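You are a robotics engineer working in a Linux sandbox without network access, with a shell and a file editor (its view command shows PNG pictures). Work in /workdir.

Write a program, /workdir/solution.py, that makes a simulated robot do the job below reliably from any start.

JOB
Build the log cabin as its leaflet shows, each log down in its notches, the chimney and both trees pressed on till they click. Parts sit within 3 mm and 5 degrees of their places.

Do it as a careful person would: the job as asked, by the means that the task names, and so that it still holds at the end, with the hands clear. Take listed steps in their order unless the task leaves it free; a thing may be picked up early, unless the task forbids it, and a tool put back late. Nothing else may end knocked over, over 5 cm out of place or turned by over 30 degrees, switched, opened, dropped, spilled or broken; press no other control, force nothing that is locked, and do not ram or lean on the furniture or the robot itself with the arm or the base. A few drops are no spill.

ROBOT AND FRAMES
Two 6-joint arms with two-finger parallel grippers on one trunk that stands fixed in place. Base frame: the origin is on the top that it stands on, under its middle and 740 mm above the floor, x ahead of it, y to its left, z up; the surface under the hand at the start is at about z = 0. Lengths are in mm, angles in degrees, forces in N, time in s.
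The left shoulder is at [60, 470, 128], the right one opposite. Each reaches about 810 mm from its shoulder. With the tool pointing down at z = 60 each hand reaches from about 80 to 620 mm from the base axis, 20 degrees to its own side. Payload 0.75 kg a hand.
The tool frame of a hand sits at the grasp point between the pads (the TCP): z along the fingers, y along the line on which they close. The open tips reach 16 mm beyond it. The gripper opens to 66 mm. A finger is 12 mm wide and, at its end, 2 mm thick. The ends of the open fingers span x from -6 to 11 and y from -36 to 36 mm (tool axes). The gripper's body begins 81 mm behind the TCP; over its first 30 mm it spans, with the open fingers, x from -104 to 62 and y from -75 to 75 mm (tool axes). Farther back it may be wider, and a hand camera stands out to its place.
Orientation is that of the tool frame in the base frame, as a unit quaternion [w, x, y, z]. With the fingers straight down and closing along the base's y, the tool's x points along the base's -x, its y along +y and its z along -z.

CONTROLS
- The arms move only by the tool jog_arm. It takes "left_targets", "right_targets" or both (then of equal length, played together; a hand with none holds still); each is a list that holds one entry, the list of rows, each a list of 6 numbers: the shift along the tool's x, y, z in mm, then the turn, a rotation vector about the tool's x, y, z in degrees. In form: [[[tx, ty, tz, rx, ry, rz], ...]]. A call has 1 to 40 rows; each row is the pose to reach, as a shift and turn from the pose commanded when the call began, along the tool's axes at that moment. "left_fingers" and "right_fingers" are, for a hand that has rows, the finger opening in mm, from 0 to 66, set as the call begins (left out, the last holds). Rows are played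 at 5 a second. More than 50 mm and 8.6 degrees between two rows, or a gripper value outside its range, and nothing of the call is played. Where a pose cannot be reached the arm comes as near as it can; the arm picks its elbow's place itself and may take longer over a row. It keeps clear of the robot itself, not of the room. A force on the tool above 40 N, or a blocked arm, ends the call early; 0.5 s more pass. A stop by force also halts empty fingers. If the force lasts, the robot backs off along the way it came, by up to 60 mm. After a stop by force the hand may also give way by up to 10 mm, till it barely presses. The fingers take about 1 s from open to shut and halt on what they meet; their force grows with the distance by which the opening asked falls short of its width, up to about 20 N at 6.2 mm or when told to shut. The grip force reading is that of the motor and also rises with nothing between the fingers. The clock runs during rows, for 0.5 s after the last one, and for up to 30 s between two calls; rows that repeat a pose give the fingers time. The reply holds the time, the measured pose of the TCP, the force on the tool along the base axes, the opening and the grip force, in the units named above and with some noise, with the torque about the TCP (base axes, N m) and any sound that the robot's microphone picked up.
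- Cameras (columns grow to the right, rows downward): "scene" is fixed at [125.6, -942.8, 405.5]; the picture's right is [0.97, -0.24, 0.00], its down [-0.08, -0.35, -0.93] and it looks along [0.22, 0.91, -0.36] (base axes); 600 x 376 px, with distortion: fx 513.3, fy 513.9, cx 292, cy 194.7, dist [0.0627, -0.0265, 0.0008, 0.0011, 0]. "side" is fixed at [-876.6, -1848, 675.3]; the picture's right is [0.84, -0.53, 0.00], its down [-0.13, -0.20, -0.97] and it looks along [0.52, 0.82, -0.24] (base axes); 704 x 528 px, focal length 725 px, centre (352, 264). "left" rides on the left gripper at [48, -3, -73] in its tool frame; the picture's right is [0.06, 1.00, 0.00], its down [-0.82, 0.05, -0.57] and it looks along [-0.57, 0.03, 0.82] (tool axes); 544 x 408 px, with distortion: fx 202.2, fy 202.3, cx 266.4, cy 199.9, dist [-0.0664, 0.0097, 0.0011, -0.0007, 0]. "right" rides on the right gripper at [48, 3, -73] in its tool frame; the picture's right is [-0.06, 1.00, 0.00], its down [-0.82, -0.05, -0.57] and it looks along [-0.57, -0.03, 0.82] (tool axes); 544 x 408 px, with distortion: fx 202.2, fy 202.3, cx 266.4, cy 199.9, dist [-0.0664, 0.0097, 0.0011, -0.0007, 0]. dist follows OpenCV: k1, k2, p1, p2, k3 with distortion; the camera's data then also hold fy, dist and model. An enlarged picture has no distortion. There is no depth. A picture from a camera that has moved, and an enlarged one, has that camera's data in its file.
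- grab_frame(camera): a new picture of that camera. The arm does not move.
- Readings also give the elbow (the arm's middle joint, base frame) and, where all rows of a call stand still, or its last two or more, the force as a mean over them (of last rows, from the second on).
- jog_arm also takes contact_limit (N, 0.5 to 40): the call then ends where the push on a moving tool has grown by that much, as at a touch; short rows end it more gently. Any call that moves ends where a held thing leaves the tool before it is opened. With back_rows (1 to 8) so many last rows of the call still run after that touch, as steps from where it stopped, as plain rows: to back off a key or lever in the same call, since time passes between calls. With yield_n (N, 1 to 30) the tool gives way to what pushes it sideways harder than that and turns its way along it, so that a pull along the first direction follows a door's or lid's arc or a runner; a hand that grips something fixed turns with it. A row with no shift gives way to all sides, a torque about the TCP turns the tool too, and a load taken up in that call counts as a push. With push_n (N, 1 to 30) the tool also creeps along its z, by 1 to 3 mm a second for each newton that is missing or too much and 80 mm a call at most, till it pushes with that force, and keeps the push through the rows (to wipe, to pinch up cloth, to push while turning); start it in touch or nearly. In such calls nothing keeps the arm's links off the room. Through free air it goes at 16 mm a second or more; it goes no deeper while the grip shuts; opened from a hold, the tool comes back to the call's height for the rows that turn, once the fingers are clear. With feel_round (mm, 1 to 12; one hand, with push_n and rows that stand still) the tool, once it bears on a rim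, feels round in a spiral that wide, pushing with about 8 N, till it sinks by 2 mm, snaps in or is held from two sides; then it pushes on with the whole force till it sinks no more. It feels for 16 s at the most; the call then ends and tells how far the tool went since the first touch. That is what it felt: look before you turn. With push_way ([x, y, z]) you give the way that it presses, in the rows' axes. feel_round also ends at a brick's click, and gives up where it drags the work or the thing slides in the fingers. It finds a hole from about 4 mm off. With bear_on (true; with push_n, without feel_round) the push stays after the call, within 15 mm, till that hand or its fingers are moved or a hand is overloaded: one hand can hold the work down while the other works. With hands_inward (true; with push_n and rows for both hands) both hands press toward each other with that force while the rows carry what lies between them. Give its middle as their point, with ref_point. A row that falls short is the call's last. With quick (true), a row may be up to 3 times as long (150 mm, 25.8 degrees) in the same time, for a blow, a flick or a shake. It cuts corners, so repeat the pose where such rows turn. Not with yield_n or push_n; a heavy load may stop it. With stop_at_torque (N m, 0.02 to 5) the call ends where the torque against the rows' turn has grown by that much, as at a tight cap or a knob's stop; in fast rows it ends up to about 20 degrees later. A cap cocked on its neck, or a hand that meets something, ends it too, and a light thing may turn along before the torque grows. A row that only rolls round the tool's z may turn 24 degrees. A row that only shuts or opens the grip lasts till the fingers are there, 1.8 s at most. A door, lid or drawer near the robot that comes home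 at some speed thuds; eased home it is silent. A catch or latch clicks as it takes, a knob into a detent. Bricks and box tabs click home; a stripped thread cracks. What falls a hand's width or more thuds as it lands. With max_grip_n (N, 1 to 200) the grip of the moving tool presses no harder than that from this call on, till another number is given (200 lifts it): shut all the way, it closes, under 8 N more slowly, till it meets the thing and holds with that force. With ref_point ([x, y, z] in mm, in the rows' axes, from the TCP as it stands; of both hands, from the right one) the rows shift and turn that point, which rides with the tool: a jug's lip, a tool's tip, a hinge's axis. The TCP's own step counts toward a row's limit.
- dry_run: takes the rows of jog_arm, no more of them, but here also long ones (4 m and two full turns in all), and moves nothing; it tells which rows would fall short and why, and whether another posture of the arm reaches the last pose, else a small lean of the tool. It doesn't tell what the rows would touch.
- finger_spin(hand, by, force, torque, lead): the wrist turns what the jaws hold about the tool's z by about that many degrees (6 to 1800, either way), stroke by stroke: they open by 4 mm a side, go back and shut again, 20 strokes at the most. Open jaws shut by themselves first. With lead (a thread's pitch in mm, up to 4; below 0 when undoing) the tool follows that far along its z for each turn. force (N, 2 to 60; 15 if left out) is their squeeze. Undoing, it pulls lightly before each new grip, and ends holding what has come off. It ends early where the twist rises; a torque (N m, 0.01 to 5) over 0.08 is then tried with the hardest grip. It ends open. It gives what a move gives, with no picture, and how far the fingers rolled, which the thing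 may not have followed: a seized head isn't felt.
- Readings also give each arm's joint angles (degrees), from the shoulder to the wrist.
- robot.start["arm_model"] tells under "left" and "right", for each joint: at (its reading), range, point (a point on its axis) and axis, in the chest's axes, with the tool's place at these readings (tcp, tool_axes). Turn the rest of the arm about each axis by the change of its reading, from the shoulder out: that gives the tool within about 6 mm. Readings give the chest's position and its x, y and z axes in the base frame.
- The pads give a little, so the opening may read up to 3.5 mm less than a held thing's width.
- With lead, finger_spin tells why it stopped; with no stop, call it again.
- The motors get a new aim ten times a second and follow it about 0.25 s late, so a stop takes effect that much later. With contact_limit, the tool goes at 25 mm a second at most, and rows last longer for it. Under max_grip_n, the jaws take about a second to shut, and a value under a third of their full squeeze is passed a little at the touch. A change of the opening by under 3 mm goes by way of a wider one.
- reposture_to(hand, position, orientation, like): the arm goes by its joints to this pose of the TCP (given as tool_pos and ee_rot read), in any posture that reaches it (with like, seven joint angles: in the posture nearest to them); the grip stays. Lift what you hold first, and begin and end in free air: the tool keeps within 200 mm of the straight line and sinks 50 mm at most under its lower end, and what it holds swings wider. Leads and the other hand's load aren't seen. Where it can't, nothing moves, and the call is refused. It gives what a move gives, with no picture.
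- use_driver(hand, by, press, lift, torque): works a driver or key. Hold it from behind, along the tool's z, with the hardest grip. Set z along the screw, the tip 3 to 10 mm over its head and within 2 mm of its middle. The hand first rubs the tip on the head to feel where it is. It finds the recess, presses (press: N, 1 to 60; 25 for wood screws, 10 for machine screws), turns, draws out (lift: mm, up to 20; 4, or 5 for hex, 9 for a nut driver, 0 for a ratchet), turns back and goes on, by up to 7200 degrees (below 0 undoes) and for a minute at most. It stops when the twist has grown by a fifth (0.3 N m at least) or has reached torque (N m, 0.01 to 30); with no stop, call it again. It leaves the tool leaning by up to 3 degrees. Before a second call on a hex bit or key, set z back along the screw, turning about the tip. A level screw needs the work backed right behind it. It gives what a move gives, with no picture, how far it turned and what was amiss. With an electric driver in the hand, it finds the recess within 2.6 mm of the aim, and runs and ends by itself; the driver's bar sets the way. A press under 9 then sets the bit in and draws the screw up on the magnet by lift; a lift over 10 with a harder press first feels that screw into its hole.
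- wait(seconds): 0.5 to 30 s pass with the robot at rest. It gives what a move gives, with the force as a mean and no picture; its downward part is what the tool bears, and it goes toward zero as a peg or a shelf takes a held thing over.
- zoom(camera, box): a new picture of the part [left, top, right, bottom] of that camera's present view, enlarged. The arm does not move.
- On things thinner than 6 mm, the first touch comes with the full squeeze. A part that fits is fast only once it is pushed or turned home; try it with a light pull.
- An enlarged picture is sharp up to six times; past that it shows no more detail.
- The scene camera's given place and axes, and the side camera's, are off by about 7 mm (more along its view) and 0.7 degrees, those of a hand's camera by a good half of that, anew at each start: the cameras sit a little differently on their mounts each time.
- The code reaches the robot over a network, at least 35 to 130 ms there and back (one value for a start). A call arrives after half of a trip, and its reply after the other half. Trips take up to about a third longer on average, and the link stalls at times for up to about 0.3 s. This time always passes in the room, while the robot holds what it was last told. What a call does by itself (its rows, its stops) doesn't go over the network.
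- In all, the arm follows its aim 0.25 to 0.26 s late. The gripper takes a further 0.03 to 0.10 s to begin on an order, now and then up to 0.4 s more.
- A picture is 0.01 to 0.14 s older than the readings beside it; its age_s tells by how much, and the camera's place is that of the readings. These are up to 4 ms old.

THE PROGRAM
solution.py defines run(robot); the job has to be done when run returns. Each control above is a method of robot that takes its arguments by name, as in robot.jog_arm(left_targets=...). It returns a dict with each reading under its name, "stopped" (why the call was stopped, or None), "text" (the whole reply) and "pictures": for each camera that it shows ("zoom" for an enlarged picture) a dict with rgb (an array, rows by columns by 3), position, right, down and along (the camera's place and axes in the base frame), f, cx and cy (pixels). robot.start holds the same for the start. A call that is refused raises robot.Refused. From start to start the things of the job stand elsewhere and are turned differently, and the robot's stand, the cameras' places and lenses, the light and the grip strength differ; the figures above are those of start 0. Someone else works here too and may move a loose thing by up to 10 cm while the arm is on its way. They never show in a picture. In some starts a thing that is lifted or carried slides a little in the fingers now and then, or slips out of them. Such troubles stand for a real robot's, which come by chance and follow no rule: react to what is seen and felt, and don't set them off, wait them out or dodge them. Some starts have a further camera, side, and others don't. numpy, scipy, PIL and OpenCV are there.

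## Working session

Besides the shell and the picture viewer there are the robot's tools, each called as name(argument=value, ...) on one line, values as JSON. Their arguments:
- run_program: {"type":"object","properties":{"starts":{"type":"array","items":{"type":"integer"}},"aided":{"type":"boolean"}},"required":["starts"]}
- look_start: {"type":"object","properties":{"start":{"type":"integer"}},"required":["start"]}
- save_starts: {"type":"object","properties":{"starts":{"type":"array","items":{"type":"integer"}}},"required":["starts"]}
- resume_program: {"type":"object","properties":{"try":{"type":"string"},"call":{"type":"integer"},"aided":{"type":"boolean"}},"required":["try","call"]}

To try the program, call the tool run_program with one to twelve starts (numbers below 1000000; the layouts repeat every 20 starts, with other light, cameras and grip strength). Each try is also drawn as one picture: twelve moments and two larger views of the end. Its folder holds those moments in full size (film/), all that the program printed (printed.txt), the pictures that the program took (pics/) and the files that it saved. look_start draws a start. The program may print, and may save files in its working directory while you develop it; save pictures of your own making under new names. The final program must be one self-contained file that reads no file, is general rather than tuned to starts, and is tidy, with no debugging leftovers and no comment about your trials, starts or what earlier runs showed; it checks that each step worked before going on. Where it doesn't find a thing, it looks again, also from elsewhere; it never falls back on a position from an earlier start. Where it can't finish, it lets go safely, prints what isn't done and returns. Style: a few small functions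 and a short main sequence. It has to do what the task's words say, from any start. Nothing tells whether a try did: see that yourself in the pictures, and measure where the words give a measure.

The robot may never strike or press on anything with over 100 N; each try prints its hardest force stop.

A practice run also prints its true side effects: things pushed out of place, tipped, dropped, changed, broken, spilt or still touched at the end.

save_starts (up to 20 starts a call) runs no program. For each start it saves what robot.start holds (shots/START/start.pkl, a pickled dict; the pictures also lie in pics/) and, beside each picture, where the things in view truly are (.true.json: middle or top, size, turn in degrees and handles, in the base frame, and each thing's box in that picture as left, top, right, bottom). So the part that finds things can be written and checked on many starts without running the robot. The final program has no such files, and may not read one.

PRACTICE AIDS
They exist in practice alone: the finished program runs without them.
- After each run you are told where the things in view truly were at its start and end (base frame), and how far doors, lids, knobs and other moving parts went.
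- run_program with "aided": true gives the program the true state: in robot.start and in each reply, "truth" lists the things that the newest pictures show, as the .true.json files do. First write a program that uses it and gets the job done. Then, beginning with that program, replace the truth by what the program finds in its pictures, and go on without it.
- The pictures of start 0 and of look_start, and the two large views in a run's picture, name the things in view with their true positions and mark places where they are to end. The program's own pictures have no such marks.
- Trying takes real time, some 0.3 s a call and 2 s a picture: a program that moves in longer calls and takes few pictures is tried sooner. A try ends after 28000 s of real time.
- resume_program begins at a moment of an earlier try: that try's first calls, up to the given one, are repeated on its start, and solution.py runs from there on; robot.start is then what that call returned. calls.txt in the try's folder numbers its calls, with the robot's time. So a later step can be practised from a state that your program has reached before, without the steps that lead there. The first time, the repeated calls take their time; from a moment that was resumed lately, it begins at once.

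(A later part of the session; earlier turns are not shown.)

```bash
cd /workdir && cat src/20_vision.py src/25_search.py
```

```text
# ---------------------------------------------------------------- fitting shapes to pictures

# log(R/G), log(B/G) and log brightness of each colour, and how much these vary within a picture
TINTS = np.array([(0.23, -0.25, 4.80), (0.17, -0.19, 5.00), (-0.17, -0.35, 4.68), (0.38, -0.54, 4.60),
                  (0.25, -0.11, 4.00), (-0.33, -0.37, 4.03), (0.81, -0.14, 4.10), (0.55, -0.12, 4.10),
                  (0.17, -0.26, 4.95), (0.09, -0.02, 3.70)], np.float32)
TINT_SPREAD = np.array([0.05, 0.06, 0.3], np.float32)


def tint(rgb):
    c = np.log(rgb.astype(np.float32) + 8)
    return np.stack([c[..., 0] - c[..., 1], c[..., 2] - c[..., 1], c.mean(-1)], -1) / TINT_SPREAD


def palette(rgb):
    """The colours' tints under the colour cast that best explains the picture."""
    samples, trials = tint(cv2.blur(rgb, (3, 3))[::10, ::10]).reshape(-1, 3), []
    for cast in product((-2, 0, 2, 4), (-2, 0, 2), (0,)):
        for _ in range(6):
            misses = samples[:, None] - TINTS / TINT_SPREAD - cast
            nearest = norm(misses, axis=2).argmin(1)
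            misses = misses[np.arange(len(samples)), nearest]
            weight = 1 / (np.bincount(nearest)[nearest] + 0.05 * len(samples)) * np.where(nearest == FINGER, 0.2, 1)
            fits = weight * np.exp(-0.5 * (misses ** 2).sum(1))
            cast = cast + fits @ misses / (fits.sum() + 1e-9)
        trials.append((fits.sum() - 0.01 * cast @ cast, *cast))
    return (TINTS / TINT_SPREAD + max(trials)[1:]).astype(np.float32)


def hinges(points, axes):
    return np.radians(np.c_[np.cross(points, axes), axes])


class Body:
    """A frame, perhaps with a shape, that rides on its parent."""

    def __init__(self, shape=None, local=np.eye(4), parent=None):
        self.shape, self.local, self.parent = shape, local, parent

    @property
    def pose(self):
        return self.parent.pose @ self.local if self.parent else self.local

    def put(self, pose, parent=None):
        self.parent, self.local = parent, inv(parent.pose) @ pose if parent else pose

    def pivot(self):
        """The axes about which it is adjusted: those of the hand that holds it, else upright ones at its origin."""
        return self.parent.pose if self.parent and not self.parent.shape else shift(*self.pose[:3, 3])

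    def twists(self):
        """For each of its errors, how that shifts the point at the base frame's origin and how it turns."""
        T = self.pivot()
        return np.vstack([np.c_[T[:3, :3].T, np.zeros((3, 3))], hinges(T[:3, 3], T[:3, :3].T)])

    def nudge(self, errors):
        self.put(self.pivot() @ motion(errors) @ inv(self.pivot()) @ self.pose, self.parent)

    def rides_on(self, other):
        return self is other or (self.parent is not None and self.parent.rides_on(other))


def misfit(body, pose):
    """How far the body's corners lie at most beside, and above or below, where they would be at the pose."""
    off = apply(body.pose, body.shape.corners) - apply(pose, body.shape.corners)
    return norm(off[:, :2], axis=1).max(), max(off[:, 2], key=abs)


class View:
    """A picture, the camera that took it and the grippers that may hide things in it."""

    def __init__(self, picture, camera, grippers, colours):
        self.rgb, self.camera, self.grippers, self.colours = np.float32(picture["rgb"]), camera, grippers, colours
        f = picture["f"]
        self.K = np.array([[f, 0, picture["cx"] - 0.5], [0, picture.get("fy", f), picture["cy"] - 0.5], [0, 0, 1]])
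        self.dist = np.array(picture.get("dist", np.zeros(5)), float)
        self.size = np.array(self.rgb.shape[1::-1])

    @property
    def eye(self):
        return self.camera.pose[:3, 3]

    def frozen(self):
        """The view, no longer following the hand that took it."""
        self.camera, *self.grippers = [Body(body.shape, body.pose) for body in [self.camera, *self.grippers]]
        return self

    def project(self, points):
        c = apply(inv(self.camera.pose), points)
        x, y = (c[:, :2] / np.maximum(c[:, 2:], 1e-3)).clip(-3, 3).T
        k1, k2, p1, p2, k3 = self.dist
        r2 = x * x + y * y
        bend = 1 + r2 * (k1 + r2 * (k2 + r2 * k3))
        bent = np.c_[x * bend + 2 * p1 * x * y + p2 * (r2 + 2 * x * x),
                     y * bend + 2 * p2 * x * y + p1 * (r2 + 2 * y * y)]
        return bent * np.diag(self.K)[:2] + self.K[:2, 2]

    def rays(self, pixels):
        flat = cv2.undistortPoints(np.asarray(pixels, float)[:, None], self.K, self.dist)[:, 0]
        return unit(np.c_[flat, np.ones(len(flat))] @ self.camera.pose[:3, :3].T)

    def contains(self, pixels, margin=4):
        return ((pixels > margin) & (pixels < self.size - 1 - margin)).all(-1)

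    def holds(self, body):
        return self.contains(self.project(apply(body.pose, body.shape.core))).all()

    def along(self, pixels, normals, offsets):
        """Colours at the offsets along a line through each pixel."""
        at = pixels[:, None] + normals[:, None] * np.atleast_2d(offsets)[..., None]
        return cv2.remap(self.rgb, at.astype(np.float32), None, cv2.INTER_LINEAR, borderMode=cv2.BORDER_REPLICATE)

    @cached_property
    def likeness(self):
        """For each pixel and colour, from -1 (another colour fits it better) to 1 (none does)."""
        misfit = (self.colours ** 2).sum(1) - 2 * tint(cv2.GaussianBlur(self.rgb, (0, 0), 0.7)) @ self.colours.T
        best = misfit.min(2, keepdims=True)
        second = np.where(misfit == best, np.inf, misfit).min(2, keepdims=True)
        return np.tanh((np.where(misfit == best, second, best) - misfit) / 4)

    def cells(self, pixels):
        column, row = np.moveaxis(pixels.round().astype(int).clip(0, self.size - 1), -1, 0)
        return row, column


def cast(origin, rays, bodies):
    """Distance, index of the body and colour that each ray meets first."""
    depth, owner = np.full(len(rays), np.inf), np.full(len(rays), -1)
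    colours = np.full(len(rays), TABLE)
    for index, body in enumerate(bodies):
        T = body.pose
        start = (origin - T[:3, 3]) @ T[:3, :3]
        near = np.flatnonzero(passes(rays, T[:3, 3] - origin, body.shape.radius))
        local = rays[near] @ T[:3, :3]
        for colour, planes, middle, radius in body.shape.pieces if len(near) else ():
            close = passes(local, middle - start, radius)
            if close.any():
                slope = planes[:, :3] @ local[close].T + 1e-12
                cut = -(planes[:, :3] @ start + planes[:, 3])[:, None] / slope
                enter, leave = np.where(slope < 0, cut, 0).max(0), np.where(slope > 0, cut, np.inf).min(0)
                hit = (enter > 0) & (enter < leave) & (enter < depth[near[close]])
                which = near[close][hit]
                depth[which], owner[which], colours[which] = enter[hit], index, colour
    return depth, owner, colours


def passes(rays, middle, radius):
    gap = middle @ middle - radius * radius
    return rays @ middle > (np.sqrt(gap) if gap > 0 else -np.inf)


class Outline:
    """The points of the bodies' outlines that should show in a view, and where the picture has such edges."""

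    def __init__(self, view, bodies, scenery=()):
        known, eye = list(dict.fromkeys([*bodies, *scenery])), view.eye
        self.view, solids = view, list(dict.fromkeys(known + view.grippers))
        rows = np.vstack([self.rim(body, index, eye) for index, body in enumerate(bodies)])
        rows = rows[view.contains(view.project(rows[:, :3]))]
        points, outward, owner, colour = rows[:, :3], rows[:, 3:6], rows[:, 6], rows[:, 7].astype(int)
        pixels = view.project(points)
        tangents = view.project(points + 0.1 * rows[:, 8:11]) - pixels
        normals = unit(tangents) @ [[0, 1], [-1, 0]]
        scale = ((view.project(points + 0.1 * outward) - pixels) * normals).sum(1) * 10
        normals, scale = normals * np.sign(scale)[:, None], np.maximum(abs(scale), 1e-3)
        probes = points + outward / scale[:, None] * np.array([-3, -0.5, 0.5, 3.5])[:, None, None]
        depth, met, seen = [a.reshape(4, -1) for a in cast(eye, unit(probes.reshape(-1, 3) - eye), solids)]
        change = (TINTS[seen[2]] - TINTS[colour]) / TINT_SPREAD
        change[colour == FINGER] = 0, -2, 3
        change[(colour == BARK) & (seen[2] == TABLE)] = -1.8, -1.3, 2.7
        change[(colour == LOG) & (seen[2] == TABLE)] = -3.5, 3.7, 0.8
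        keep = ((met[1] == owner) & (seen[0] == colour) & (seen[1] == colour) & (seen[2] == seen[3])
                & (met < len(known)).all(0) & (depth[2] > norm(points - eye, axis=1) - 3) & (norm(change, axis=1) > 1.5))
        self.points, self.pixels, self.normals = points[keep], pixels[keep], normals[keep]
        self.gradient, self.change = (outward * scale[:, None])[keep], change[keep]
        self.owner, self.colour = owner[keep].astype(int), colour[keep]
        self.length = np.minimum(norm(tangents[keep], axis=1) * 10, 6)
        self.tolerance = np.hypot(0.75, 0.3 * scale[keep])

    @staticmethod
    def rim(body, index, eye):
        shape, T = body.shape, body.pose
        sight = shape.points - (eye - T[:3, 3]) @ T[:3, :3]
        on = (sight * shape.face1).sum(1) * (sight * shape.face2).sum(1) < 0
        outward = unit(np.cross(sight[on], shape.steps[on]))
        outward *= np.sign((outward * (shape.face1 + shape.face2)[on]).sum(1))[:, None]
        return np.c_[apply(T, shape.points[on]), outward @ T[:3, :3].T, np.full(on.sum(), index),
                     shape.colours[on], shape.steps[on] @ T[:3, :3].T]

    def search(self, reach):
        """Offsets (pixels) and scores (0 to 1) of the three best matching colour steps within reach of each point."""
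        most = int(np.ceil(reach.max()))
        line = tint(self.view.along(self.pixels, self.normals, np.arange(-most - 3, most + 4)))
        step = 0.5 * (line[:, 4:] + line[:, 3:-1] - line[:, 1:-3] - line[:, :-4])
        step[self.colour == FINGER, :, 0] = 0
        size = norm(self.change, axis=1)[:, None]
        ahead = (step * self.change[:, None]).sum(2) / size
        likeness = ahead.clip(0) / np.maximum(norm(step, axis=2), 1e-6)
        score = (np.minimum(ahead / np.minimum(0.6 * size, 3.5), 1).clip(0) ** 2 * likeness ** 2)[:, 1:-1]
        score *= (ahead[:, 1:-1] >= ahead[:, :-2]) & (ahead[:, 1:-1] > ahead[:, 2:])
        score *= abs(np.arange(-most, most + 1)) < reach[:, None] + 1
        best = np.argsort(-score, axis=1)[:, :3]
        return best - most, np.take_along_axis(score, best, 1)

    def shaded(self):
        """Where a dark part meets ground as dark as itself, so that no edge need show."""
        brightness = tint(self.view.along(self.pixels, self.normals, [3]))[:, 0, 2]
        return np.maximum(brightness, self.view.colours[self.colour, 2]) < self.view.colours[BARK, 2] + 1

    def sharpen(self, offset):
        """Where the colour is an even mix of those on both sides of the step."""
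        line = self.view.along(self.pixels, self.normals, offset[:, None] + np.arange(-2.5, 2.6, 0.25))
        mix = (line[:, :3].mean(1) + line[:, -3:].mean(1)) / 2
        inside = ((tint(line) - tint(mix)[:, None]) * self.change[:, None]).sum(2) < 0
        return offset + 0.25 * inside.sum(1) - 2.625


class Belief:
    """How far each frame may be from where it is taken to be, and how these errors hang together."""

    def __init__(self, slacks):
        ends = np.cumsum([len(slack) for slack in slacks.values()])
        self.slots = {frame: slice(end - len(slacks[frame]), end) for frame, end in zip(slacks, ends)}
        self.covariance = np.diag(np.concatenate(list(slacks.values())) ** 2.0)

    def loosen(self, frame, slack, kept=1):
        """Keep this share of the frame's errors and add new ones."""
        scale, added = np.ones(len(self.covariance)), np.zeros(len(self.covariance))
        scale[self.slots[frame]], added[self.slots[frame]] = kept, np.square(slack)
        self.covariance = self.covariance * np.outer(scale, scale) + np.diag(added)

    def doubt(self, frame):
        return np.sqrt(np.diag(self.covariance)[self.slots[frame]].clip(0))

    def snapshot(self):
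        return [(thing, dict(vars(thing))) for thing in (self, *self.slots)]


def restore(snapshot):
    for thing, state in snapshot:
        vars(thing).update(state)


class Fit:
    """Corrects the belief's frames till the bodies' outlines lie on the picture's edges."""

    SWELL = 0.4  # pixels by which blur may make a whole body look larger or smaller

    def __init__(self, view, bodies, belief, scenery=(), reaches=(45, 8, 0)):
        self.view, self.bodies, self.belief = view, bodies, belief
        self.prior = block_diag(belief.covariance, np.eye(len(bodies)) * self.SWELL ** 2)
        self.gone, self.knowledge = np.zeros(len(self.prior)), np.zeros_like(self.prior)
        self.lengths = self.agreed = np.zeros(len(bodies))
        for reach in reaches:
            outline = Outline(view, bodies, scenery)
            if len(outline.points) > 5:
                self.refine(outline, reach)
        posterior = np.linalg.solve(np.eye(len(self.prior)) + self.prior @ self.knowledge, self.prior)
        belief.covariance = ((posterior + posterior.T) / 2)[:-len(bodies), :-len(bodies)]

    def jacobian(self, outline):
        wrenches, columns = np.c_[outline.gradient, np.cross(outline.points, outline.gradient)], []
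        for frame in self.belief.slots:
            carried = np.array([body.rides_on(frame) for body in self.bodies], float) - outline.view.camera.rides_on(frame)
            columns.append(wrenches @ frame.twists().T * carried[outline.owner, None])
        return np.hstack(columns + [np.eye(len(self.bodies))[outline.owner]])

    def refine(self, outline, reach):
        """One round that heeds edges up to about this many pixels off."""
        J = self.jacobian(outline)
        used = np.flatnonzero(J.any(0))
        J, prior, gone = J[:, used], self.prior[np.ix_(used, used)], self.gone[used]
        reaches = np.minimum(3.5 * np.sqrt(((J @ prior) * J).sum(1)), reach)
        offsets, scores = outline.search(1.5 + np.hypot(reaches, 2 * outline.tolerance))
        if not reach:
            offsets = np.column_stack([outline.sharpen(column) for column in offsets.T])
        offsets = offsets + (J @ gone)[:, None]
        if not gone.any():
            gone = consensus(J, prior, offsets, scores * outline.length[:, None], outline.tolerance + reaches / 20)
        for share in np.geomspace(1, 0.2, 6):
            spread = np.hypot(share * np.minimum(reaches / 3, 5), outline.tolerance)[:, None]
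            chance = scores * np.exp(-0.5 * ((offsets - (J @ gone)[:, None]) / spread) ** 2)
            chance *= outline.length[:, None] / 12 / spread ** 2 / (chance.sum(1, keepdims=True) + 0.3)
            knowledge = J.T @ (J * chance.sum(1, keepdims=True))
            pull = np.linalg.solve(np.eye(len(used)) + knowledge @ prior, J.T @ (chance * offsets).sum(1))
            gone = prior @ pull
        agrees = ((abs(offsets - (J @ gone)[:, None]) < 2 * outline.tolerance[:, None]) & (scores > 0.25)).any(1)
        self.lengths, self.agreed = (np.bincount(outline.owner, outline.length * counts, len(self.bodies))
                                     for counts in (agrees | ~outline.shaded(), agrees))
        step = self.prior[:, used] @ pull - self.gone
        for frame, slot in self.belief.slots.items():
            frame.nudge(step[slot])
        self.gone[:-len(self.bodies)] += step[:-len(self.bodies)]
        self.knowledge = np.zeros_like(self.prior)
        self.knowledge[np.ix_(used, used)] = knowledge
        self.surprise = gone @ pull  #DEV

    def seen(self, *bodies):
        """The length in pixels of these bodies' outlines that should show."""
        return sum(self.lengths[self.bodies.index(body)] for body in bodies)

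    def shown(self, *bodies):
        """How much of that lies on edges."""
        return sum(self.agreed[self.bodies.index(body)] for body in bodies)

    def support(self, *bodies):
        return self.shown(*bodies) / max(self.seen(*bodies), 1)

    def doubts(self, body, least):
        """Whether enough of the body should show to tell, and less than this share of it does."""
        return self.seen(body) > 60 and self.support(body) < least


def consensus(J, prior, offsets, scores, tolerance):
    """Of the errors that would explain a few edges picked at random, those that explain the most of the rest."""
    links = J @ prior
    odds = (scores * np.sqrt((links * J).sum(1))[:, None]).ravel() + 1e-9
    point, edge = np.divmod(random.choice(len(odds), (600, 5), p=odds / odds.sum()), scores.shape[1])
    overlap = links[point] @ J[point].transpose(0, 2, 1) + np.eye(5) * tolerance[point, None] ** 2
    pulls = np.linalg.solve(overlap, offsets[point, edge, None])
    pulls[0] = 0
    guesses, some = (links[point] * pulls).sum(1), slice(None, None, 1 + len(J) // 400)
    misses = (offsets[some] - (guesses @ J[some].T)[..., None]) / tolerance[some, None]
    votes = (scores[some] / (1 + misses ** 2 / 2) ** 2).max(2).mean(1) * len(J) / 12
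    return guesses[np.argmax(votes - 0.5 * (pulls[..., 0] * offsets[point, edge]).sum(1))]


# ---------------------------------------------------------------- finding parts

CROSS = cv2.getStructuringElement(cv2.MORPH_CROSS, (3, 3))
LEVEL = np.array([1, 1, 0, 0, 0, 1])  # the shifts and turns that keep a thing flat on the table
FLOOR = 9  # midway between the table and the top of the base plate


def in_work_area(points):
    return (points[..., 0] > 80) & (points[..., 0] < 640) & (abs(points[..., 1]) < 640)


def jiggled(poses, middle, spread):
    """The poses, shifted and turned at random about a point that rides on them."""
    moves, poses = random.normal(size=(len(poses), 6)) * spread, poses.copy()
    turned = Rotation.from_rotvec(moves[:, 3:], degrees=True).as_matrix() @ poses[:, :3, :3]
    poses[:, :3, 3] += moves[:, :3] + (poses[:, :3, :3] - turned) @ middle
    poses[:, :3, :3] = turned
    return poses


def climb(score, poses, middle, spread, rounds=9):
    """The best scoring pose that ever smaller random steps from the given ones lead to."""
    for scale in np.geomspace(1, 0.04, rounds):
        poses = np.vstack([poses, jiggled(random.choice(poses, 200), middle, np.multiply(spread, scale))])
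        poses = poses[np.argsort(-score(poses))[:20]]
    return poses[0]


def moved(points, poses):
    return (points @ poses[:, :3, :3].transpose(0, 2, 1) + poses[:, None, :3, 3]).reshape(-1, 3)


class Patch:
    """A stretch of one colour in a view that no known body accounts for."""

    def __init__(self, view, colour, mask, alike, covered, blind):
        self.view, self.colour = view, colour
        self.rays = view.rays(np.argwhere(mask)[:, ::-1][::1 + mask.sum() // 400])
        self.sight, self.whole = unit(self.rays.mean(0)), not (grown(mask, 3) & blind).any()
        away = cv2.distanceTransform(np.uint8(~(mask | covered)), cv2.DIST_L2, 3)
        self.evidence = cv2.blur(np.select([mask, alike, covered | blind], [1, 0.5, 0], -1 - away / 4), (3, 3))

    def at_height(self, z):
        return self.view.eye + np.multiply.outer(z - self.view.eye[2], self.sight / min(self.sight[2], -0.01))

    def score(self, shape, poses):
        return self.evidence[self.view.cells(self.view.project(moved(shape.core, poses)))].reshape(len(poses), -1).mean(1)

    def share_on(self, body):
        return np.mean(cast(self.view.eye, self.rays, [body])[1] == 0)


def grown(mask, pixels):
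    return cv2.dilate(np.uint8(mask), CROSS, iterations=pixels) > 0


def patches(view, bodies, colours):
    """All that the view shows of these colours apart from the bodies, largest first."""
    grid = np.mgrid[1:view.size[0] + 1:3, 1:view.size[1] + 1:3].T
    known = cast(view.eye, view.rays(grid.reshape(-1, 2)), bodies + view.grippers)[2].reshape(grid.shape[:2])
    known = known.repeat(3, 0).repeat(3, 1)[:view.size[1], :view.size[0]]
    blind = np.pad(grown(known == FINGER, 2)[1:-1, 1:-1], 1, constant_values=True)
    for colour in colours:
        fresh = (view.likeness[..., colour] > 0) & ~grown(known == colour, 2) & ~blind
        count, labels, stats, _ = cv2.connectedComponentsWithStats(cv2.morphologyEx(np.uint8(fresh), cv2.MORPH_OPEN, CROSS))
        for label in 1 + np.argsort(-stats[1:, cv2.CC_STAT_AREA])[:(stats[1:, cv2.CC_STAT_AREA] > 40).sum()]:
            yield Patch(view, colour, labels == label, fresh, grown(known > GRASS, 2), blind)


def lay(shape, sightings, rest):
    """The pose that best fills the patches. With only one, it is the rest pose shifted and turned on the level."""
    def score(poses):
        return np.mean([patch.score(shape, poses) for patch in sightings], axis=0)

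    poses, free = np.array([turn(z=yaw) @ rest for yaw in range(0, 360, 10)]), len(sightings) > 1
    middles = moved(shape.middle[None], poses)
    poses[:, :3, 3] += (crossing(sightings) if free else sightings[0].at_height(middles[:, 2])) - middles
    spread = np.repeat([shape.radius / 8, 8], 3) * (1 if free else LEVEL)
    return climb(score, poses[np.argsort(-score(poses))[:6]], shape.middle, spread, 14 if free else 6)


def crossing(sightings):
    """The point nearest to the lines of sight through the patches' middles."""
    across = [np.eye(3) - np.outer(patch.sight, patch.sight) for patch in sightings]
    return np.linalg.solve(sum(across), sum(A @ patch.view.eye for A, patch in zip(across, sightings)))
```

```bash
cd /workdir && cat src/30_arm.py src/40_bench.py
```

```text
# ---------------------------------------------------------------- the arms

DOWN = turn(y=180)
PAD = 6  # the middle of the pads lies this far beyond the TCP
WRIST, REACH = (0, 0, -200), 586
MAST = np.linspace((0, 0, 40), (-280, 0, 500), 10)
ELBOW_ROOM, SIDE_ROOM = 545, 612  # for the arm's axis and the hand's corners; farther out there may be a wall
FINGER_TIP = np.vstack([box((-1.4, 7.9), (0, 1.5), (15.4,)), box((-12.4, 16.6), (2.3, 17), (-22.6,))])
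FINGER_ROOT = np.vstack([box((-14, 18), (0.5, 18), (-20,)), box((-24, 29), (0.5, 24), (-34,)),
                         box((-28, 29), (0.5, 24), (-55,)), box((-22, 22), (0.5, 28), (-81,))])
PALM = [box((-26, 30), (-75, 75), (-115, -79)), box((-110, 36), (-30, 30), (-200, -90)),
        box((36, 66), (-20, 20), (-98, -64))]


class Interrupted(Exception):
    """A step did not go as planned and has to be taken up again."""


class Arm(Body):
    """One arm. Its pose is the true one of the hand; its moves allow for the sag and friction of the joints."""

    def __init__(self, robot, side):
        super().__init__()
        self.robot, self.side, self.sign = robot, side, 1 if side == "left" else -1
        model, chest = robot.start["arm_model"][side], np.array(robot.start["chest position"])
        self.used = used = norm(model["axis"], axis=1) > 0.5
        self.zero, self.limits = np.array(model["at"])[used], np.array(model["range"])[used]
        self.points, self.axes = np.array(model["point"])[used] + chest, unit(np.array(model["axis"])[used])
        self.home = frame(model["tcp"] + chest, *model["tool_axes"])
        picture = robot.start["pictures"][side]
        mount = frame(*(picture[key] for key in ("position", "right", "down", "along")))
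        self.camera = Body(None, inv(self.tool(robot.start)) @ mount, self)
        self.colours = palette(picture["rgb"])
        self.tips = [Body(Shape([(FINGER, FINGER_TIP * [1, s, 1])], 1.5), parent=self) for s in (-1, 1)]
        self.roots = [Body(Shape([(FINGER, FINGER_ROOT * [1, s, 1])], 10), parent=self) for s in (-1, 1)]
        self.palm = Body(Shape([(FINGER, corners) for corners in PALM], 15), parent=self)
        self.other = self.load = self.origin = None
        self.clicked, self.failures = False, 0
        self.mishaps = []  # the joint angles at which a step has failed
        self.readings = self.last_seen = self.zero  # the joint angles as read, now and at the last picture
        self.bias = np.zeros((2, 6))  # true angles less those read: a steady share, and one that changes with posture
        self.heading = np.zeros(6)  # the way each joint last turned
        self.read(robot.start)
        self.command = self.readings + self.play(self.readings)[0]  # the angles that the motors aim at

    @property
    def angles(self):
        return self.readings + self.bias.sum(0)

    @property
    def gripper(self):
        return [body for body in (*self.tips, *self.roots, self.palm, self.load) if body]

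    def twists(self):
        return np.tile(hinges(*self.chain(self.angles)[1:]), (2, 1))

    def nudge(self, errors):
        self.bias = self.bias + np.reshape(errors, (2, 6))
        self.local = self.chain(self.angles)[0]

    def tool(self, reply):
        T = shift(*reply[self.side + "_tool_pos"])
        T[:3, :3] = Rotation.from_quat(np.roll(reply[self.side + "_ee_rot"], -1)).as_matrix()
        return T

    def chain(self, angles):
        """The tool's pose and the joints' points and axes at these angles."""
        T, points, axes = np.eye(4), [], []
        for point, axis, change in zip(self.points, self.axes, angles - self.zero):
            points.append(apply(T, point))
            axes.append(T[:3, :3] @ axis)
            joint = turn(*axis * change)
            joint[:3, 3] = point - joint[:3, :3] @ point
            T = T @ joint
        return T @ self.home, np.array(points), np.array(axes)

    def solve(self, pose, angles):
        for _ in range(30):
            T, points, axes = self.chain(angles)
            miss = np.r_[pose[:3, 3] - T[:3, 3], motion_of(pose @ inv(T))[3:]]
            if abs(miss).max() < 0.005:
                break
            step = np.linalg.solve(np.c_[np.radians(np.cross(axes, T[:3, 3] - points)), axes].T, miss)
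            angles = angles + step * min(1, 25 / abs(step).max())
        return angles

    def stretch(self, pose):
        return norm(apply(pose, WRIST) - self.points[1])

    def raised(self, pose, height):
        """The pose moved up to at least this height, and drawn in as far as the arm's length asks."""
        pose = shift(z=max(height - pose[2, 3], 0)) @ pose
        x, y, z = apply(pose, WRIST) - self.points[1]
        excess = max(1 - np.sqrt(max(REACH ** 2 - z ** 2, 1e4)) / np.hypot(x, y), 0)
        return shift(-x * excess, -y * excess) @ pose

    def posture(self, pose):
        """Joint angles that reach the pose well within the joints' ranges, or None."""
        if not 170 < self.stretch(pose) < REACH + 1 or pose[2, 2] > -0.4:
            return None
        x, y, _ = apply(pose, WRIST) - self.points[0]
        bearing = np.degrees(np.arctan2(y, x))
        roll = (yaw_of(pose @ turn(z=90)) - 90 - bearing + 180) % 360 - 180
        angles = self.solve(pose, np.array([-self.sign * bearing, 0, 100, 0, 70, self.sign * roll]))
        angles[5] = (angles[5] + 180) % 360 - 180
        inside = (angles > self.limits[:, 0] + 8).all() and (angles < self.limits[:, 1] - 8).all()
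        reached, limb = abs(between(self.chain(angles)[0], pose)).max() < 0.1, self.limb(angles)
        clear = (abs(limb[0, 1]) < ELBOW_ROOM and abs(apply(pose, self.palm.shape.corners)[:, 1]).max() < SIDE_ROOM
                 and cdist(limb, MAST).min() > 135)
        return angles if inside and reached and clear and angles[4] > 15 and angles[2] > 25 else None

    def limb(self, angles):
        """Points along the arm from the elbow to the TCP."""
        pose, points, _ = self.chain(angles)
        wrist = apply(pose, WRIST)
        return np.vstack([np.linspace(points[2], wrist, 5), np.linspace(wrist, pose[:3, 3], 4)[1:]])

    def crowds(self, angles):
        """Whether the arm at these angles would be too near the other."""
        return cdist(self.limb(angles), self.other.limb(self.other.angles)).min() < 170

    def read(self, reply):
        self.readings = self.solve(self.tool(reply), np.array(reply[self.side + "_joint angles"])[self.used])
        self.local = self.chain(self.angles)[0]
        self.spread(reply[self.side + "_width"])

    def spread(self, width):
        self.width = width
        for finger, s in zip(self.tips + self.roots, (-1, 1, -1, 1)):
            finger.local = shift(y=s * width / 2)

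    def view(self, picture):
        return View(picture, self.camera, self.gripper + self.other.gripper, self.colours)

    def picture(self, body=None, margin=60):
        """A new view, enlarged round the body if one is given."""
        if body is None:
            return self.view(self.robot.grab_frame(camera=self.side)["pictures"][self.side])
        wide, target = self.view(self.robot.start["pictures"][self.side]), apply(body.pose, body.shape.middle)
        half = wide.size / wide.size[0] * np.clip(wide.K[0, 0] * (margin + body.shape.radius) / norm(target - wide.eye), 50, 240)
        middle = wide.project([target])[0].clip(half, wide.size - half)
        reply = self.robot.zoom(camera=self.side, box=[int(edge) for edge in (*middle - half, *middle + half)])
        return self.view(reply["pictures"]["zoom"])

    def play(self, angles):
        """The middle and half the width of each joint's dead band, as command less reading."""
        _, points, axes = self.chain(angles)
        lever = np.cross(axes[1], points[1] - points[2])[2] / 1000
        return (np.array([0, -0.6 - 3.3 * lever, -0.27, 0, 0, 0]),
                np.array([0.15, max(0.8 + 1.6 * lever, 0.5), 0.39, 0.2, 0.34, 0.17]))

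    def row(self, angles, heading):
        """The row that brings joints that turn this way to these true angles."""
        sag, half = self.play(angles)
        aim = angles - self.bias.sum(0) + sag + heading * half
        return between(self.chain(self.command)[0], self.chain(aim)[0])

    def follow(self, path, fingers=None, trust=0.0):
        """Go through a list of true joint angles, one a row.

        trust is the share of what the move falls short by that later moves make up for; 0 if it may end in touch.
        """
        for goals in np.array_split(path, 1 + len(path) // 26):
            rows = []
            still = abs(goals - self.angles).max(0) < 0.08
            for before, goal in zip([self.angles, *goals], goals):
                self.heading = np.where(still | (goal == before), self.heading, np.sign(goal - before))
                rows = rows or [self.row(self.angles, np.where(still, 1, 0.8) * self.heading)]
                row = self.row(goal, self.heading)
                too_far = norm((row - rows[-1])[:3]) > 48 or norm((row - rows[-1])[3:]) > 8.3
                rows += [(rows[-1] + row) / 2, row] if too_far else [row]
            self.jog(rows + rows[-1:], fingers)
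        self.command = self.command - trust * (path[-1] - self.angles)

    def jog(self, rows, fingers=None, **options):
        if fingers is not None:
            options[self.side + "_fingers"] = float(np.clip(fingers, 0, 66))
        aim = self.chain(self.command)[0] @ motion(rows[-1])
        try:
            reply = self.robot.jog_arm(**{self.side + "_targets": [np.asarray(rows, float).tolist()]}, **options)
        except self.robot.Refused as refusal:
            raise Interrupted(refusal) from None
        self.read(reply)
        self.other.read(reply)
        self.command = self.solve(aim, self.readings)
        self.clicked |= any(line.startswith("heard") and ("snap" in line or "click" in line) for line in reply["text"].splitlines())
        fell_short = "out of reach" in reply["text"]
        for arm in [self, self.other] if reply["stopped"] else [self] if fell_short or "push_n" in options else []:
            arm.command = arm.readings
        if (reply["stopped"] or fell_short) and "push_n" not in options:
            raise Interrupted(reply["stopped"] or "the arm fell short")
        return reply

    def reaches(self, pose, width):
        """Whether the hand keeps clear of the arm's own foot at this pose and opening."""
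        if not self.cramped(pose):
            return True
        if abs(self.width - width) > 1:
            self.grip(width)
        nearer = shift(*3 * unit((self.points[0] - pose[:3, 3]) * [1, 1, 0])) @ pose
        rows = [self.row(self.solve(shift(z=z) @ nearer, self.posture(pose)), 0).tolist() for z in (60, -3)]
        return "short" not in self.robot.dry_run(**{self.side + "_targets": [rows]})["text"]

    def cramped(self, pose):
        return norm(pose[:2, 3] - self.points[0, :2]) < 185

    def grip(self, width):
        self.jog(np.zeros((1, 6)), width)

    def paced(self, corners, step):
        """Rows along a list of joint angles, at most step mm apart and slower at both ends."""
        fine = np.vstack([np.linspace(a, b, 2 + int(abs(b - a).max() / 4))[:-1] for a, b in zip(corners, corners[1:])]
                         + [corners[-1]])
        poses = [self.chain(angles)[0] for angles in fine]
        moves = np.array([between(a, b) for a, b in zip(poses, poses[1:])])
        gone = np.r_[0, np.maximum(norm(moves[:, :3], axis=1) / step, norm(moves[:, 3:], axis=1) / 6).cumsum()]
        ramp = np.arange(1, int(gone[-1] + min(gone[-1], 2)) + 2)
        marks = np.minimum(np.minimum(ramp, ramp[::-1]), 3).cumsum()
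        return np.column_stack([np.interp(marks / marks[-1] * gone[-1], gone, column) for column in fine.T])

    def line(self, start, end):
        """Joint angles along the straight way from one set of angles to a pose."""
        origin, corners = self.chain(start)[0], [start]
        way = between(origin, end)
        for share in np.linspace(0, 1, 2 + int(norm(way[:3]) / 8))[1:]:
            corners.append(self.solve(origin @ motion(way * share), corners[-1]))
        return corners

    def move(self, pose, fingers=None, step=15, trust=0.0):
        self.follow(self.paced(self.line(self.angles, pose), step), fingers, trust)

    def backed_off(self, pose, height):
        """The pose this much higher, reached without sweeping the fingers sideways."""
        across = pose[:3, 1]
        way = [0, 0, 1] - across[2] * across
        return self.raised(shift(*way[:2] / way[2] * min(height, 25)) @ pose, pose[2, 3] + height)

    def rise(self, height):
        if self.load:
            return self.move(self.raised(self.pose, self.pose[2, 3] + height))
        first = self.line(self.angles, self.backed_off(self.pose, 24))
        self.follow(self.paced(first + self.line(first[-1], self.backed_off(self.pose, height)), 15))

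    def is_at(self, pose, within):
        body = self.load or self.tips[0]
        aside, above = misfit(body, pose @ body.local)
        return aside < within and abs(above) < 1 + within

    def settle(self, pose, within, tries=3):
        """Come down to the pose, each joint always from the same side, till the readings show the hand there."""
        for _ in range(tries):
            if not self.is_at(pose, within):
                goal = self.solve(pose, self.angles)
                top = self.solve(shift(z=6) @ pose, goal)
                back = top - np.where(abs(goal - top) > 0.12, np.sign(goal - top), 1) * [0.2, 0, 0.3, 0.4, 0.3, 0.5]
                self.follow([back, back, (back + top) / 2, top, (top + goal) / 2, goal], trust=0.7)
                dev('  settle', pose[:3, 3] - self.pose[:3, 3], norm(between(self.pose, pose)[3:]))  #DEV


# ---------------------------------------------------------------- what is where

STEADY_BIAS, PASSING_BIAS = (1.2, 0.8, 0.8, 3, 2.5, 4), np.full(6, 0.25)  # degrees at each joint
MOUNT_SLACK = (4, 4, 5, 0.4, 0.4, 0.4)
DRIFT = np.array([0.15, 0.15, 0.1, 0.02, 0.02, 0.1])  # of a part, from one picture to the next


class Part(Body):
    """A part of the kit. It lies loose, or rides on a hand or on the base."""

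    def __init__(self, kind, pose=np.eye(4)):
        super().__init__(kind.shape, pose)
        self.kind, self.found, self.quality = kind, False, 0


class Seat(Body):
    """The place that the leaflet gives to a part."""

    def __init__(self, kind, local, parent):
        super().__init__(kind.shape, local, parent)
        self.kind, self.part, self.attempts = kind, None, 0

    def vacate(self):
        self.part.put(self.part.pose)
        self.part = None

    def error(self, part):
        """How far the part's middle lies beside and above its place, and by how much it is turned."""
        x, y, z = apply(part.pose, self.shape.middle) - apply(self.pose, self.shape.middle)
        return np.array([np.hypot(x, y), z, norm(between(self.pose, part.pose)[4:])])


class Bench:
    """All that the pictures have shown of the hands, the base and the parts."""

    def __init__(self, robot):
        self.arms = left, right = Arm(robot, "left"), Arm(robot, "right")
        left.other, right.other = right, left
        self.base, self.parts = Part(BASE), [Part(kind) for kind, _ in LEAFLET]
        roof = next(part for part in self.parts if part.kind is ROOF)
        self.seats = [Seat(kind, place, roof if kind is CHIMNEY else self.base) for kind, place in LEAFLET]
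        self.belief = Belief({**dict.fromkeys(self.arms, np.r_[STEADY_BIAS, PASSING_BIAS]),
                              **dict.fromkeys([left.camera, right.camera], MOUNT_SLACK),
                              **dict.fromkeys([self.base] + self.parts, np.zeros(6))})
        for arm in self.arms:
            Fit(arm.view(robot.start["pictures"][arm.side]), arm.tips, self.belief)

    @property
    def known(self):
        return [part for part in [self.base] + self.parts if part.found and (self.base.found or not part.rides_on(self.base))]

    @property
    def standing(self):
        return [part for part in self.known if not any(map(part.rides_on, self.arms))]

    @property
    def loose(self):
        return [part for part in self.standing if part not in [self.base] + [seat.part for seat in self.seats]]

    @property
    def missing(self):
        return [part for part in [self.base] + self.parts if not part.found]

    @property
    def empty(self):
        return [seat for seat in self.seats if not seat.part]

    @property
    def uppermost(self):
        """The seats of the cabin's top layer."""
        filled = [seat for seat in self.seats if seat.part and not seat.kind.clicks]
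        tops = [seat.shape.heights(seat.local).max() for seat in filled]
        return [seat for seat, top in zip(filled, tops) if top > max(tops) - 0.1]

    def look(self, arm, *target):
        """Take a picture, enlarged round the target if there is one, and correct hands and parts by it."""
        for moved in self.arms:
            kept = np.exp(-abs(moved.readings - moved.last_seen).max() / 50)
            self.belief.loosen(moved, np.kron([0, np.sqrt(1.005 - kept ** 2)], PASSING_BIAS), np.repeat([1, kept], 6))
            moved.nudge(moved.bias * [[0], [kept - 1]])
            moved.last_seen = moved.readings
        for part in self.known:
            self.belief.loosen(part, DRIFT * (LEVEL if part is self.base else 1))
        pose = arm.pose  #DEV
        fit = Fit(arm.picture(*target), self.known or arm.tips, self.belief)
        if self.base.found: dev('look', arm.side, between(pose, arm.pose), 'base', fit.support(self.base), int(fit.seen(self.base)), 'all', fit.support(*self.known), int(fit.seen(*self.known)), 'surprise', int(getattr(fit, 'surprise', 0)), *[f'{b.kind.name}:{fit.support(b):.2f}' for b in self.known if fit.seen(b) > 60 and fit.support(b) < .6], state=(self, [fit.view], arm.load))  #DEV
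        return fit

    def confirm(self, fit, part, slack, least=0.7):
        """Whether the picture bears the part out: where it was, within the slack of that, or shifted lengthwise."""
        if not fit.doubts(part, least):
            return True
        before, trials = self.belief.snapshot(), []
        for share in (0, 0.25, -0.25, 0.5, -0.5):
            part.local = part.local @ shift(share * part.shape.radius)
            self.belief.loosen(part, slack)
            trial = Fit(fit.view, [part], self.belief, self.known)
            trials.append((trial.shown(part) - trial.seen(part) * (0.5 + abs(share) / 8), trial, self.belief.snapshot()))
            restore(before)
        _, best, after = max(trials, key=itemgetter(0))
        pose = part.pose  #DEV
        better = best.support(part) > max(0.65, fit.support(part) + 0.12) and best.shown(part) > fit.shown(part) + 20
        if better:
            restore(after)
        if better or least < 0.8: dev('CONFIRM', part.kind.name, fit.support(part), int(fit.seen(part)), best.support(part), better and between(pose, part.pose))  #DEV
        return better or fit.support(part) > 0.45

    def survey(self, arm):
        """Take a picture, forget the loose parts that it belies and give the patches that may be missing ones."""
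        fit = self.look(arm)
        for part in self.loose + [self.base] * self.base.found:
            part.found = not fit.doubts(part, 0.5)
            if not part.found: dev('BELIED', part.kind.name, part.pose[:3, 3])  #DEV
        if not self.base.found:
            self.find_base(fit.view)
        colours = {part.shape.colour for part in self.missing if self.base.found}
        return [patch for patch in patches(fit.view.frozen(), self.known, colours)
                if patch.whole and in_work_area(patch.at_height(20))]

    def guesses(self, sightings, fallen):
        """Parts that would roughly fill the patches: upright ones, or missing ones in all the ways they can fall."""
        patch = sightings[0]
        kinds = dict.fromkeys(part.kind for part in (self.missing if fallen else self.parts))
        parts = [Part(kind, lay(kind.shape, sightings, shift(z=FLOOR) @ rest)) for kind in kinds
                 for rest in kind.rests[:None if fallen else 1] if kind.shape.colour == patch.colour]
        return [part for part in parts if patch.score(part.shape, part.pose[None]) > -0.1 and patch.share_on(part) > 0.5]

    def judge(self, guesses, views, patch, slack):
        """Fit each guess to the views and give the one that best explains these and the patch."""
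        for guess in guesses:
            for _ in views:
                belief = Belief({guess: slack})
                support = [Fit(view, [guess], belief, self.known).support(guess) for view in views]
            guess.quality = np.mean(support) * min(patch.share_on(guess) + 0.05, 1)
            dev('  guess', guess.kind.name, guess.quality, np.array(support), patch.score(guess.shape, guess.pose[None])[0], guess.pose[:3, 3], yaw_of(guess.pose), guess.pose[2, :3])  #DEV
        return max(guesses, key=attrgetter("quality"))

    def find_base(self, view):
        for patch in islice(patches(view, self.known, [GRASS]), 1):
            pose = lay(BASE.shape, [patch], BASE.rests[0])
            best = self.judge([Part(BASE, pose @ way) for way in BASE.nearly], [view], patch, (10, 10, 10, 3, 3, 5))
            if best.quality > 0.75:
                self.admit(self.base, shift(*best.pose[:2, 3]) @ turn(z=yaw_of(best.pose)), view, (0, 0, 0))

    def recognise(self, guesses, views, patch):
        """Take note of the best guess if it is good enough. With one view it is taken to stand as the kit is laid out."""
        laid_out = len(views) == 1
        best = self.judge(guesses, views, patch, (6, 6, 8, 2, 2, 3) if laid_out else (4, 4, 4, 8, 8, 3))
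        places = [part for part in self.missing + self.loose if part.kind is best.kind]
        part = min(places, key=lambda part: part.found * part.quality, default=best)
        if best.quality > max(0.6, part.found * part.quality) and places and all(gap(best, p) > -4 for p in self.known):
            pose, part.quality = way_round(best, views[-1]), best.quality
            upright = shift(*pose[:2, 3], FLOOR) @ turn(z=yaw_of(pose)) @ part.kind.rests[0]
            self.admit(part, upright if laid_out else pose, views[-1], (2, 0.1, 0.1) if laid_out else (3, 2, 2))
            dev('FOUND', part.kind.name, part.quality, part.pose[:3, 3], yaw_of(part.pose), part.pose[2, :3], state=(self, views[-1:], part))  #DEV

    def admit(self, part, pose, view, slack):
        part.put(pose)
        part.found = True
        self.belief.loosen(part, (150, 150, *slack, 45), 0)
        Fit(view, [part], self.belief, self.known, (16, 6, 0))


def way_round(part, view):
    """The part's pose, turned so that its pale details fall where the view shows them."""
    ways = [Part(part.kind, part.pose @ variant) for variant in part.kind.nearly]
    details = [apply(way.pose, middle) for way in ways for colour, _, middle, _ in part.shape.pieces if colour == PEG]
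    if not details:
        return part.pose
    shown, rays = tint(view.rgb[view.cells(view.project(details))])[:, 2], unit(details - view.eye)
    return min(ways, key=lambda way: abs(view.colours[cast(view.eye, rays, [way])[2], 2] - shown).sum()).pose
```

```bash
cd /workdir && cat src/50_plan.py
```

```text
# ---------------------------------------------------------------- planning moves

FAR = 20  # gaps beyond this many mm don't matter
HAND_ROOM = 440, 490  # a hand that only looks keeps within this x and y, clear of the leaflet and the wall
SKIM = 4  # a part that is to be set down is planned for this far above the ground
HOVER = 75  # from this far above its hold the hand takes a first close look at a part


def gap(a, b):
    """About how far apart two bodies are."""
    A, B = a.pose, b.pose
    p, q = apply(A, a.shape.corners), apply(B, b.shape.corners)
    if max((p.min(0) - q.max(0)).max(), (q.min(0) - p.max(0)).max()) > FAR:
        return FAR
    T = inv(A) @ B
    return min(FAR, a.shape.distance(apply(T, b.shape.cloud)).min(), b.shape.distance(apply(inv(T), a.shape.cloud)).min())


def ghost(arm, pose, width=None, loaded=False):
    """The bodies of the gripper as they would stand at this pose and opening."""
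    hand, present = Body(None, pose), arm.width
    arm.spread(width or present)
    bodies = [Body(body.shape, body.local, hand) for body in arm.gripper if loaded or body is not arm.load]
    arm.spread(present)
    return bodies


def room(arm, pose, obstacles, width=None, loaded=True):
    """The least gap between the obstacles and the gripper at this pose."""
    bodies = ghost(arm, pose, width, loaded)
    palm_height = arm.palm.shape.heights(pose).min() - 2 * FLOOR
    return min(palm_height, *(gap(body, obstacle) for body in bodies for obstacle in obstacles))


def travel(bench, arm, pose, fingers=None, first_right=True):
    """Go to the pose, passing over what is in the way. With first right, the other hand makes room."""
    start, end = arm.pose, arm.posture(pose)
    if end is None:
        raise Interrupted("a pose is out of reach")
    if first_right and not arm.other.load and any(map(arm.crowds, np.linspace(arm.angles, end, 6)[2:])):
        park(bench, arm.other)
    obstacles, width = bench.standing + arm.other.gripper, max(arm.width, fingers or 0)
    wanted = min(FAR, room(arm, start, obstacles, width), room(arm, pose, obstacles, width)) - 1.5
    for height in np.arange(min(start[2, 3], pose[2, 3]), 400, 20):
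        first, last = arm.line(arm.angles, arm.raised(start, height)), arm.line(end, arm.raised(pose, height))[::-1]
        way = arm.paced([first[-1], last[0]], 20)
        if all(room(arm, arm.chain(angles)[0], obstacles, width) > min(FAR - 1, wanted + 5 * min(i, len(way) - 1 - i))
               for i, angles in enumerate(way)):
            dev('travel', arm.side, pose[:3, 3], 'height', height)  #DEV
            return arm.follow(arm.paced(first + last, 30 if arm.load else 40), fingers, trust=1)
    raise Interrupted("there is no free way")


def lookout(arm, x, y, z, yaw=0):
    return arm.raised(shift(x, y, z) @ turn(z=yaw) @ DOWN, z)


def park(bench, arm):
    """Take the hand out of the other's way."""
    if arm.pose[1, 3] * arm.sign < 280 or arm.pose[2, 3] < 200:
        travel(bench, arm, lookout(arm, 280, 340 * arm.sign, 290), first_right=False)


def aimed(arm, target, azimuth, elevation, distance, pitch):
    """The pose of the hand whose camera looks down at the target from that side, and past the fingers."""
    sight = turn(z=azimuth) @ turn(y=elevation)
    pose = sight @ turn(y=-pitch) @ DOWN
    pose[:3, 3] = target - distance * sight[:3, 0] - pose[:3, :3] @ arm.camera.local[:3, 3]
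    return pose


def vantages(bench, arm, target):
    """Three poses, as far apart as they can be, from which the hand's camera sees the target."""
    poses = [aimed(arm, target, *way, 320, 80) for way in product(range(-120, 121, 30), (50, 65, 80))]
    poses = [pose for pose in poses if (abs(pose[:2, 3]) < HAND_ROOM).all() and not arm.cramped(pose)
             and arm.posture(pose) is not None and room(arm, pose, bench.standing, 66) > 15]
    return max(combinations(poses, 3), key=lambda three: norm(np.cross(*np.diff(three, axis=0)[:, :3, 3])), default=())


def watch(bench, arm, seat):
    """Put the free hand where its camera sees the seat past the other hand, which hovers over that."""
    part = Body(seat.shape, shift(z=seat.kind.depth) @ seat.pose)
    bodies, options = [part, *bench.standing, *ghost(arm.other, shift(z=-25) @ arm.other.pose)], []
    for azimuth, distance, pitch in product((40, 30, 20, 10, 55, 70, 85), (350, 300, 410), (73, 60)):
        pose = aimed(arm, apply(bench.base.pose, (0, 10, 70)), -azimuth * arm.sign, 27, distance, pitch)
        angles, eye = arm.posture(pose), apply(pose, arm.camera.local[:3, 3])
        if angles is not None and not arm.crowds(angles) and not arm.cramped(shift(*eye)):
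            hidden = np.mean(cast(eye, unit(apply(part.pose, part.shape.core) - eye), bodies)[1] != 0)
            options.append((4 * hidden + abs(azimuth - 40) / 15 + abs(distance - 350) / 50 + (73 - pitch) / 10, pose))
    if not options:
        raise Interrupted("there is no place to watch from")
    pose = min(options, key=itemgetter(0))[1]
    if norm(arm.pose[:3, 3] - pose[:3, 3]) > 30:
        travel(bench, arm, pose, 66, first_right=False)


def holds(kind):
    """Poses of the hand on a part of this kind, in the part's axes, each with a cost."""
    tip = FINGER_TIP[FINGER_TIP[:, 2] > 0]
    for grip, lean, flip in product(kind.grips, range(-50, 51, 10), (0, 180)):
        hand = turn(y=lean) @ DOWN @ turn(z=flip)
        pad, end = apply(hand, (tip[:, 0].mean(), 0, PAD)), apply(hand, tip)
        cost = (lean / 20) ** 2 + abs(grip[0, 3]) / 10 + 150 * (1 - grip[2, 2])
        yield grip @ shift(-pad[0], 0, -end[:, 2].min()) @ hand, cost


def effort(arm, pose, obstacles, width, floor=0):
    """How awkward it is for the arm to work at this pose; infinite if it can't."""
    angles, above = arm.posture(pose), shift(z=30) @ pose
    if angles is None or arm.stretch(above) > REACH - 2 or arm.posture(arm.backed_off(pose, HOVER)) is None:
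        return np.inf
    tips = arm.tips[0].shape.heights(pose).min() - abs(pose[2, 1]) * width / 2
    free = min(tips - floor + 4, room(arm, pose, obstacles, width), room(arm, arm.backed_off(pose, 30), obstacles, width))
    strain = overreach(arm, above) + (angles[5] / 120) ** 4 + (angles[3] / 60) ** 2
    failures = sum(abs(angles - mishap).max() < 12 for mishap in arm.mishaps)
    return np.inf if free < 0.5 else strain + 3 * failures + 60 / free ** 2


def overreach(arm, pose):
    return (max(arm.stretch(pose) - 545, 0) / 20) ** 2


def opening(arm, part, hold):
    slanted = abs((part.pose @ hold)[2, 1]) > 0.3
    return min(part.kind.width(hold) + (8 if arm.cramped(part.pose) or slanted else 14), 66)


def plan(bench, part, goal):
    """The cost, arm, way round and hold that best serve to bring the part to the goal in one go; else None."""
    giver = [body for arm in bench.arms if arm.load for body in ghost(arm, arm.pose)]
    kind, others = part.kind, [body for body in bench.standing if body is not part]
    ways, floor = [Part(kind, part.pose @ variant) for variant in kind.alike], part.shape.heights(part.pose).min()
    options = [(cost + overreach(arm, shift(z=30) @ goal @ hold), cost + 6 * (part.pose[1, 3] * arm.sign < -80), arm, hold)
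               for arm in bench.arms for hold, cost in holds(kind) if not arm.load]
    best = (np.inf,)
    for least, cost, arm, hold in sorted(options, key=itemgetter(0)):
        picks = [(way, way.pose @ hold) for way in ways if least < best[0]]
        picks = [(way, pose) for way, pose in picks if pose[2, 2] < -0.4 and arm.stretch(pose) < REACH]
        cost += effort(arm, goal @ hold, others, kind.width(hold) + 8) if picks else np.inf
        for way, pose in picks[::1 + len(picks) // 9]:
            width = opening(arm, way, hold)
            total = cost + effort(arm, pose, others + giver, width, floor) if cost < best[0] else np.inf
            if total < best[0] and arm.reaches(pose, width):
                best = total, arm, way.pose, hold
    if len(best) > 1: dev('PLAN', kind.name, best[0], best[1].side, 'hold', best[3][:3, 3], 'z', (goal @ best[3])[:3, 2], 'x', (goal @ best[3])[:3, 0], best[1].posture(best[2] @ best[3]).round(), best[1].posture(goal @ best[3]).round())  #DEV
    return best if len(best) > 1 else None


def stopovers(bench, kind):
    """Poses just above the lawn, or else the table, in front of the cabin, where both hands can take a part anew."""
    turns = (0, 180, 90, -90) if kind is PANEL else () if kind is ROOF else (0,)
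    y, z = (TREE_Y, PLATE_TOP) if kind.shape.radius < TREE_X - 8 else (-135, 0)
    return [bench.base.pose @ shift(0, y, z + SKIM) @ turn(z=yaw) @ kind.rests[0] for yaw in turns]


def meetings(kind):
    """Poses in the air, half way between lying and standing, at which a part that is held on its side changes hands."""
    sideways = kind.grips[-1][2, 2] < 0.1
    return [shift(230, 0, 200) @ turn(z=yaw) @ turn(x=45) for yaw in (0, 180) if sideways]


def choose(bench, seat, parts):
    """One of the parts and the plan to take it: straight to the seat if that can be, else a step nearer."""
    def remoteness(part):
        beside = 3 * seat.pose[:2, 3] - 2 * bench.base.pose[:2, 3]
        return norm(part.pose[:2, 3] - beside) + 30 * min(gap(part, body) for body in [bench.base, *bench.seats])

    parts = [part for part in parts if part.kind is seat.kind and bench.base.found]
    for part in sorted(parts, key=remoteness):
        for goals in [seat.pose], stopovers(bench, seat.kind), [] if part.parent else meetings(seat.kind):
            plans = list(filter(None, (plan(bench, part, goal) for goal in goals)))
            if plans:
                return part, *min(plans, key=itemgetter(0))[1:]
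    raise Interrupted(f"no hand can take the {seat.kind.name} as it lies" if parts else f"no {seat.kind.name} is to be seen")
```

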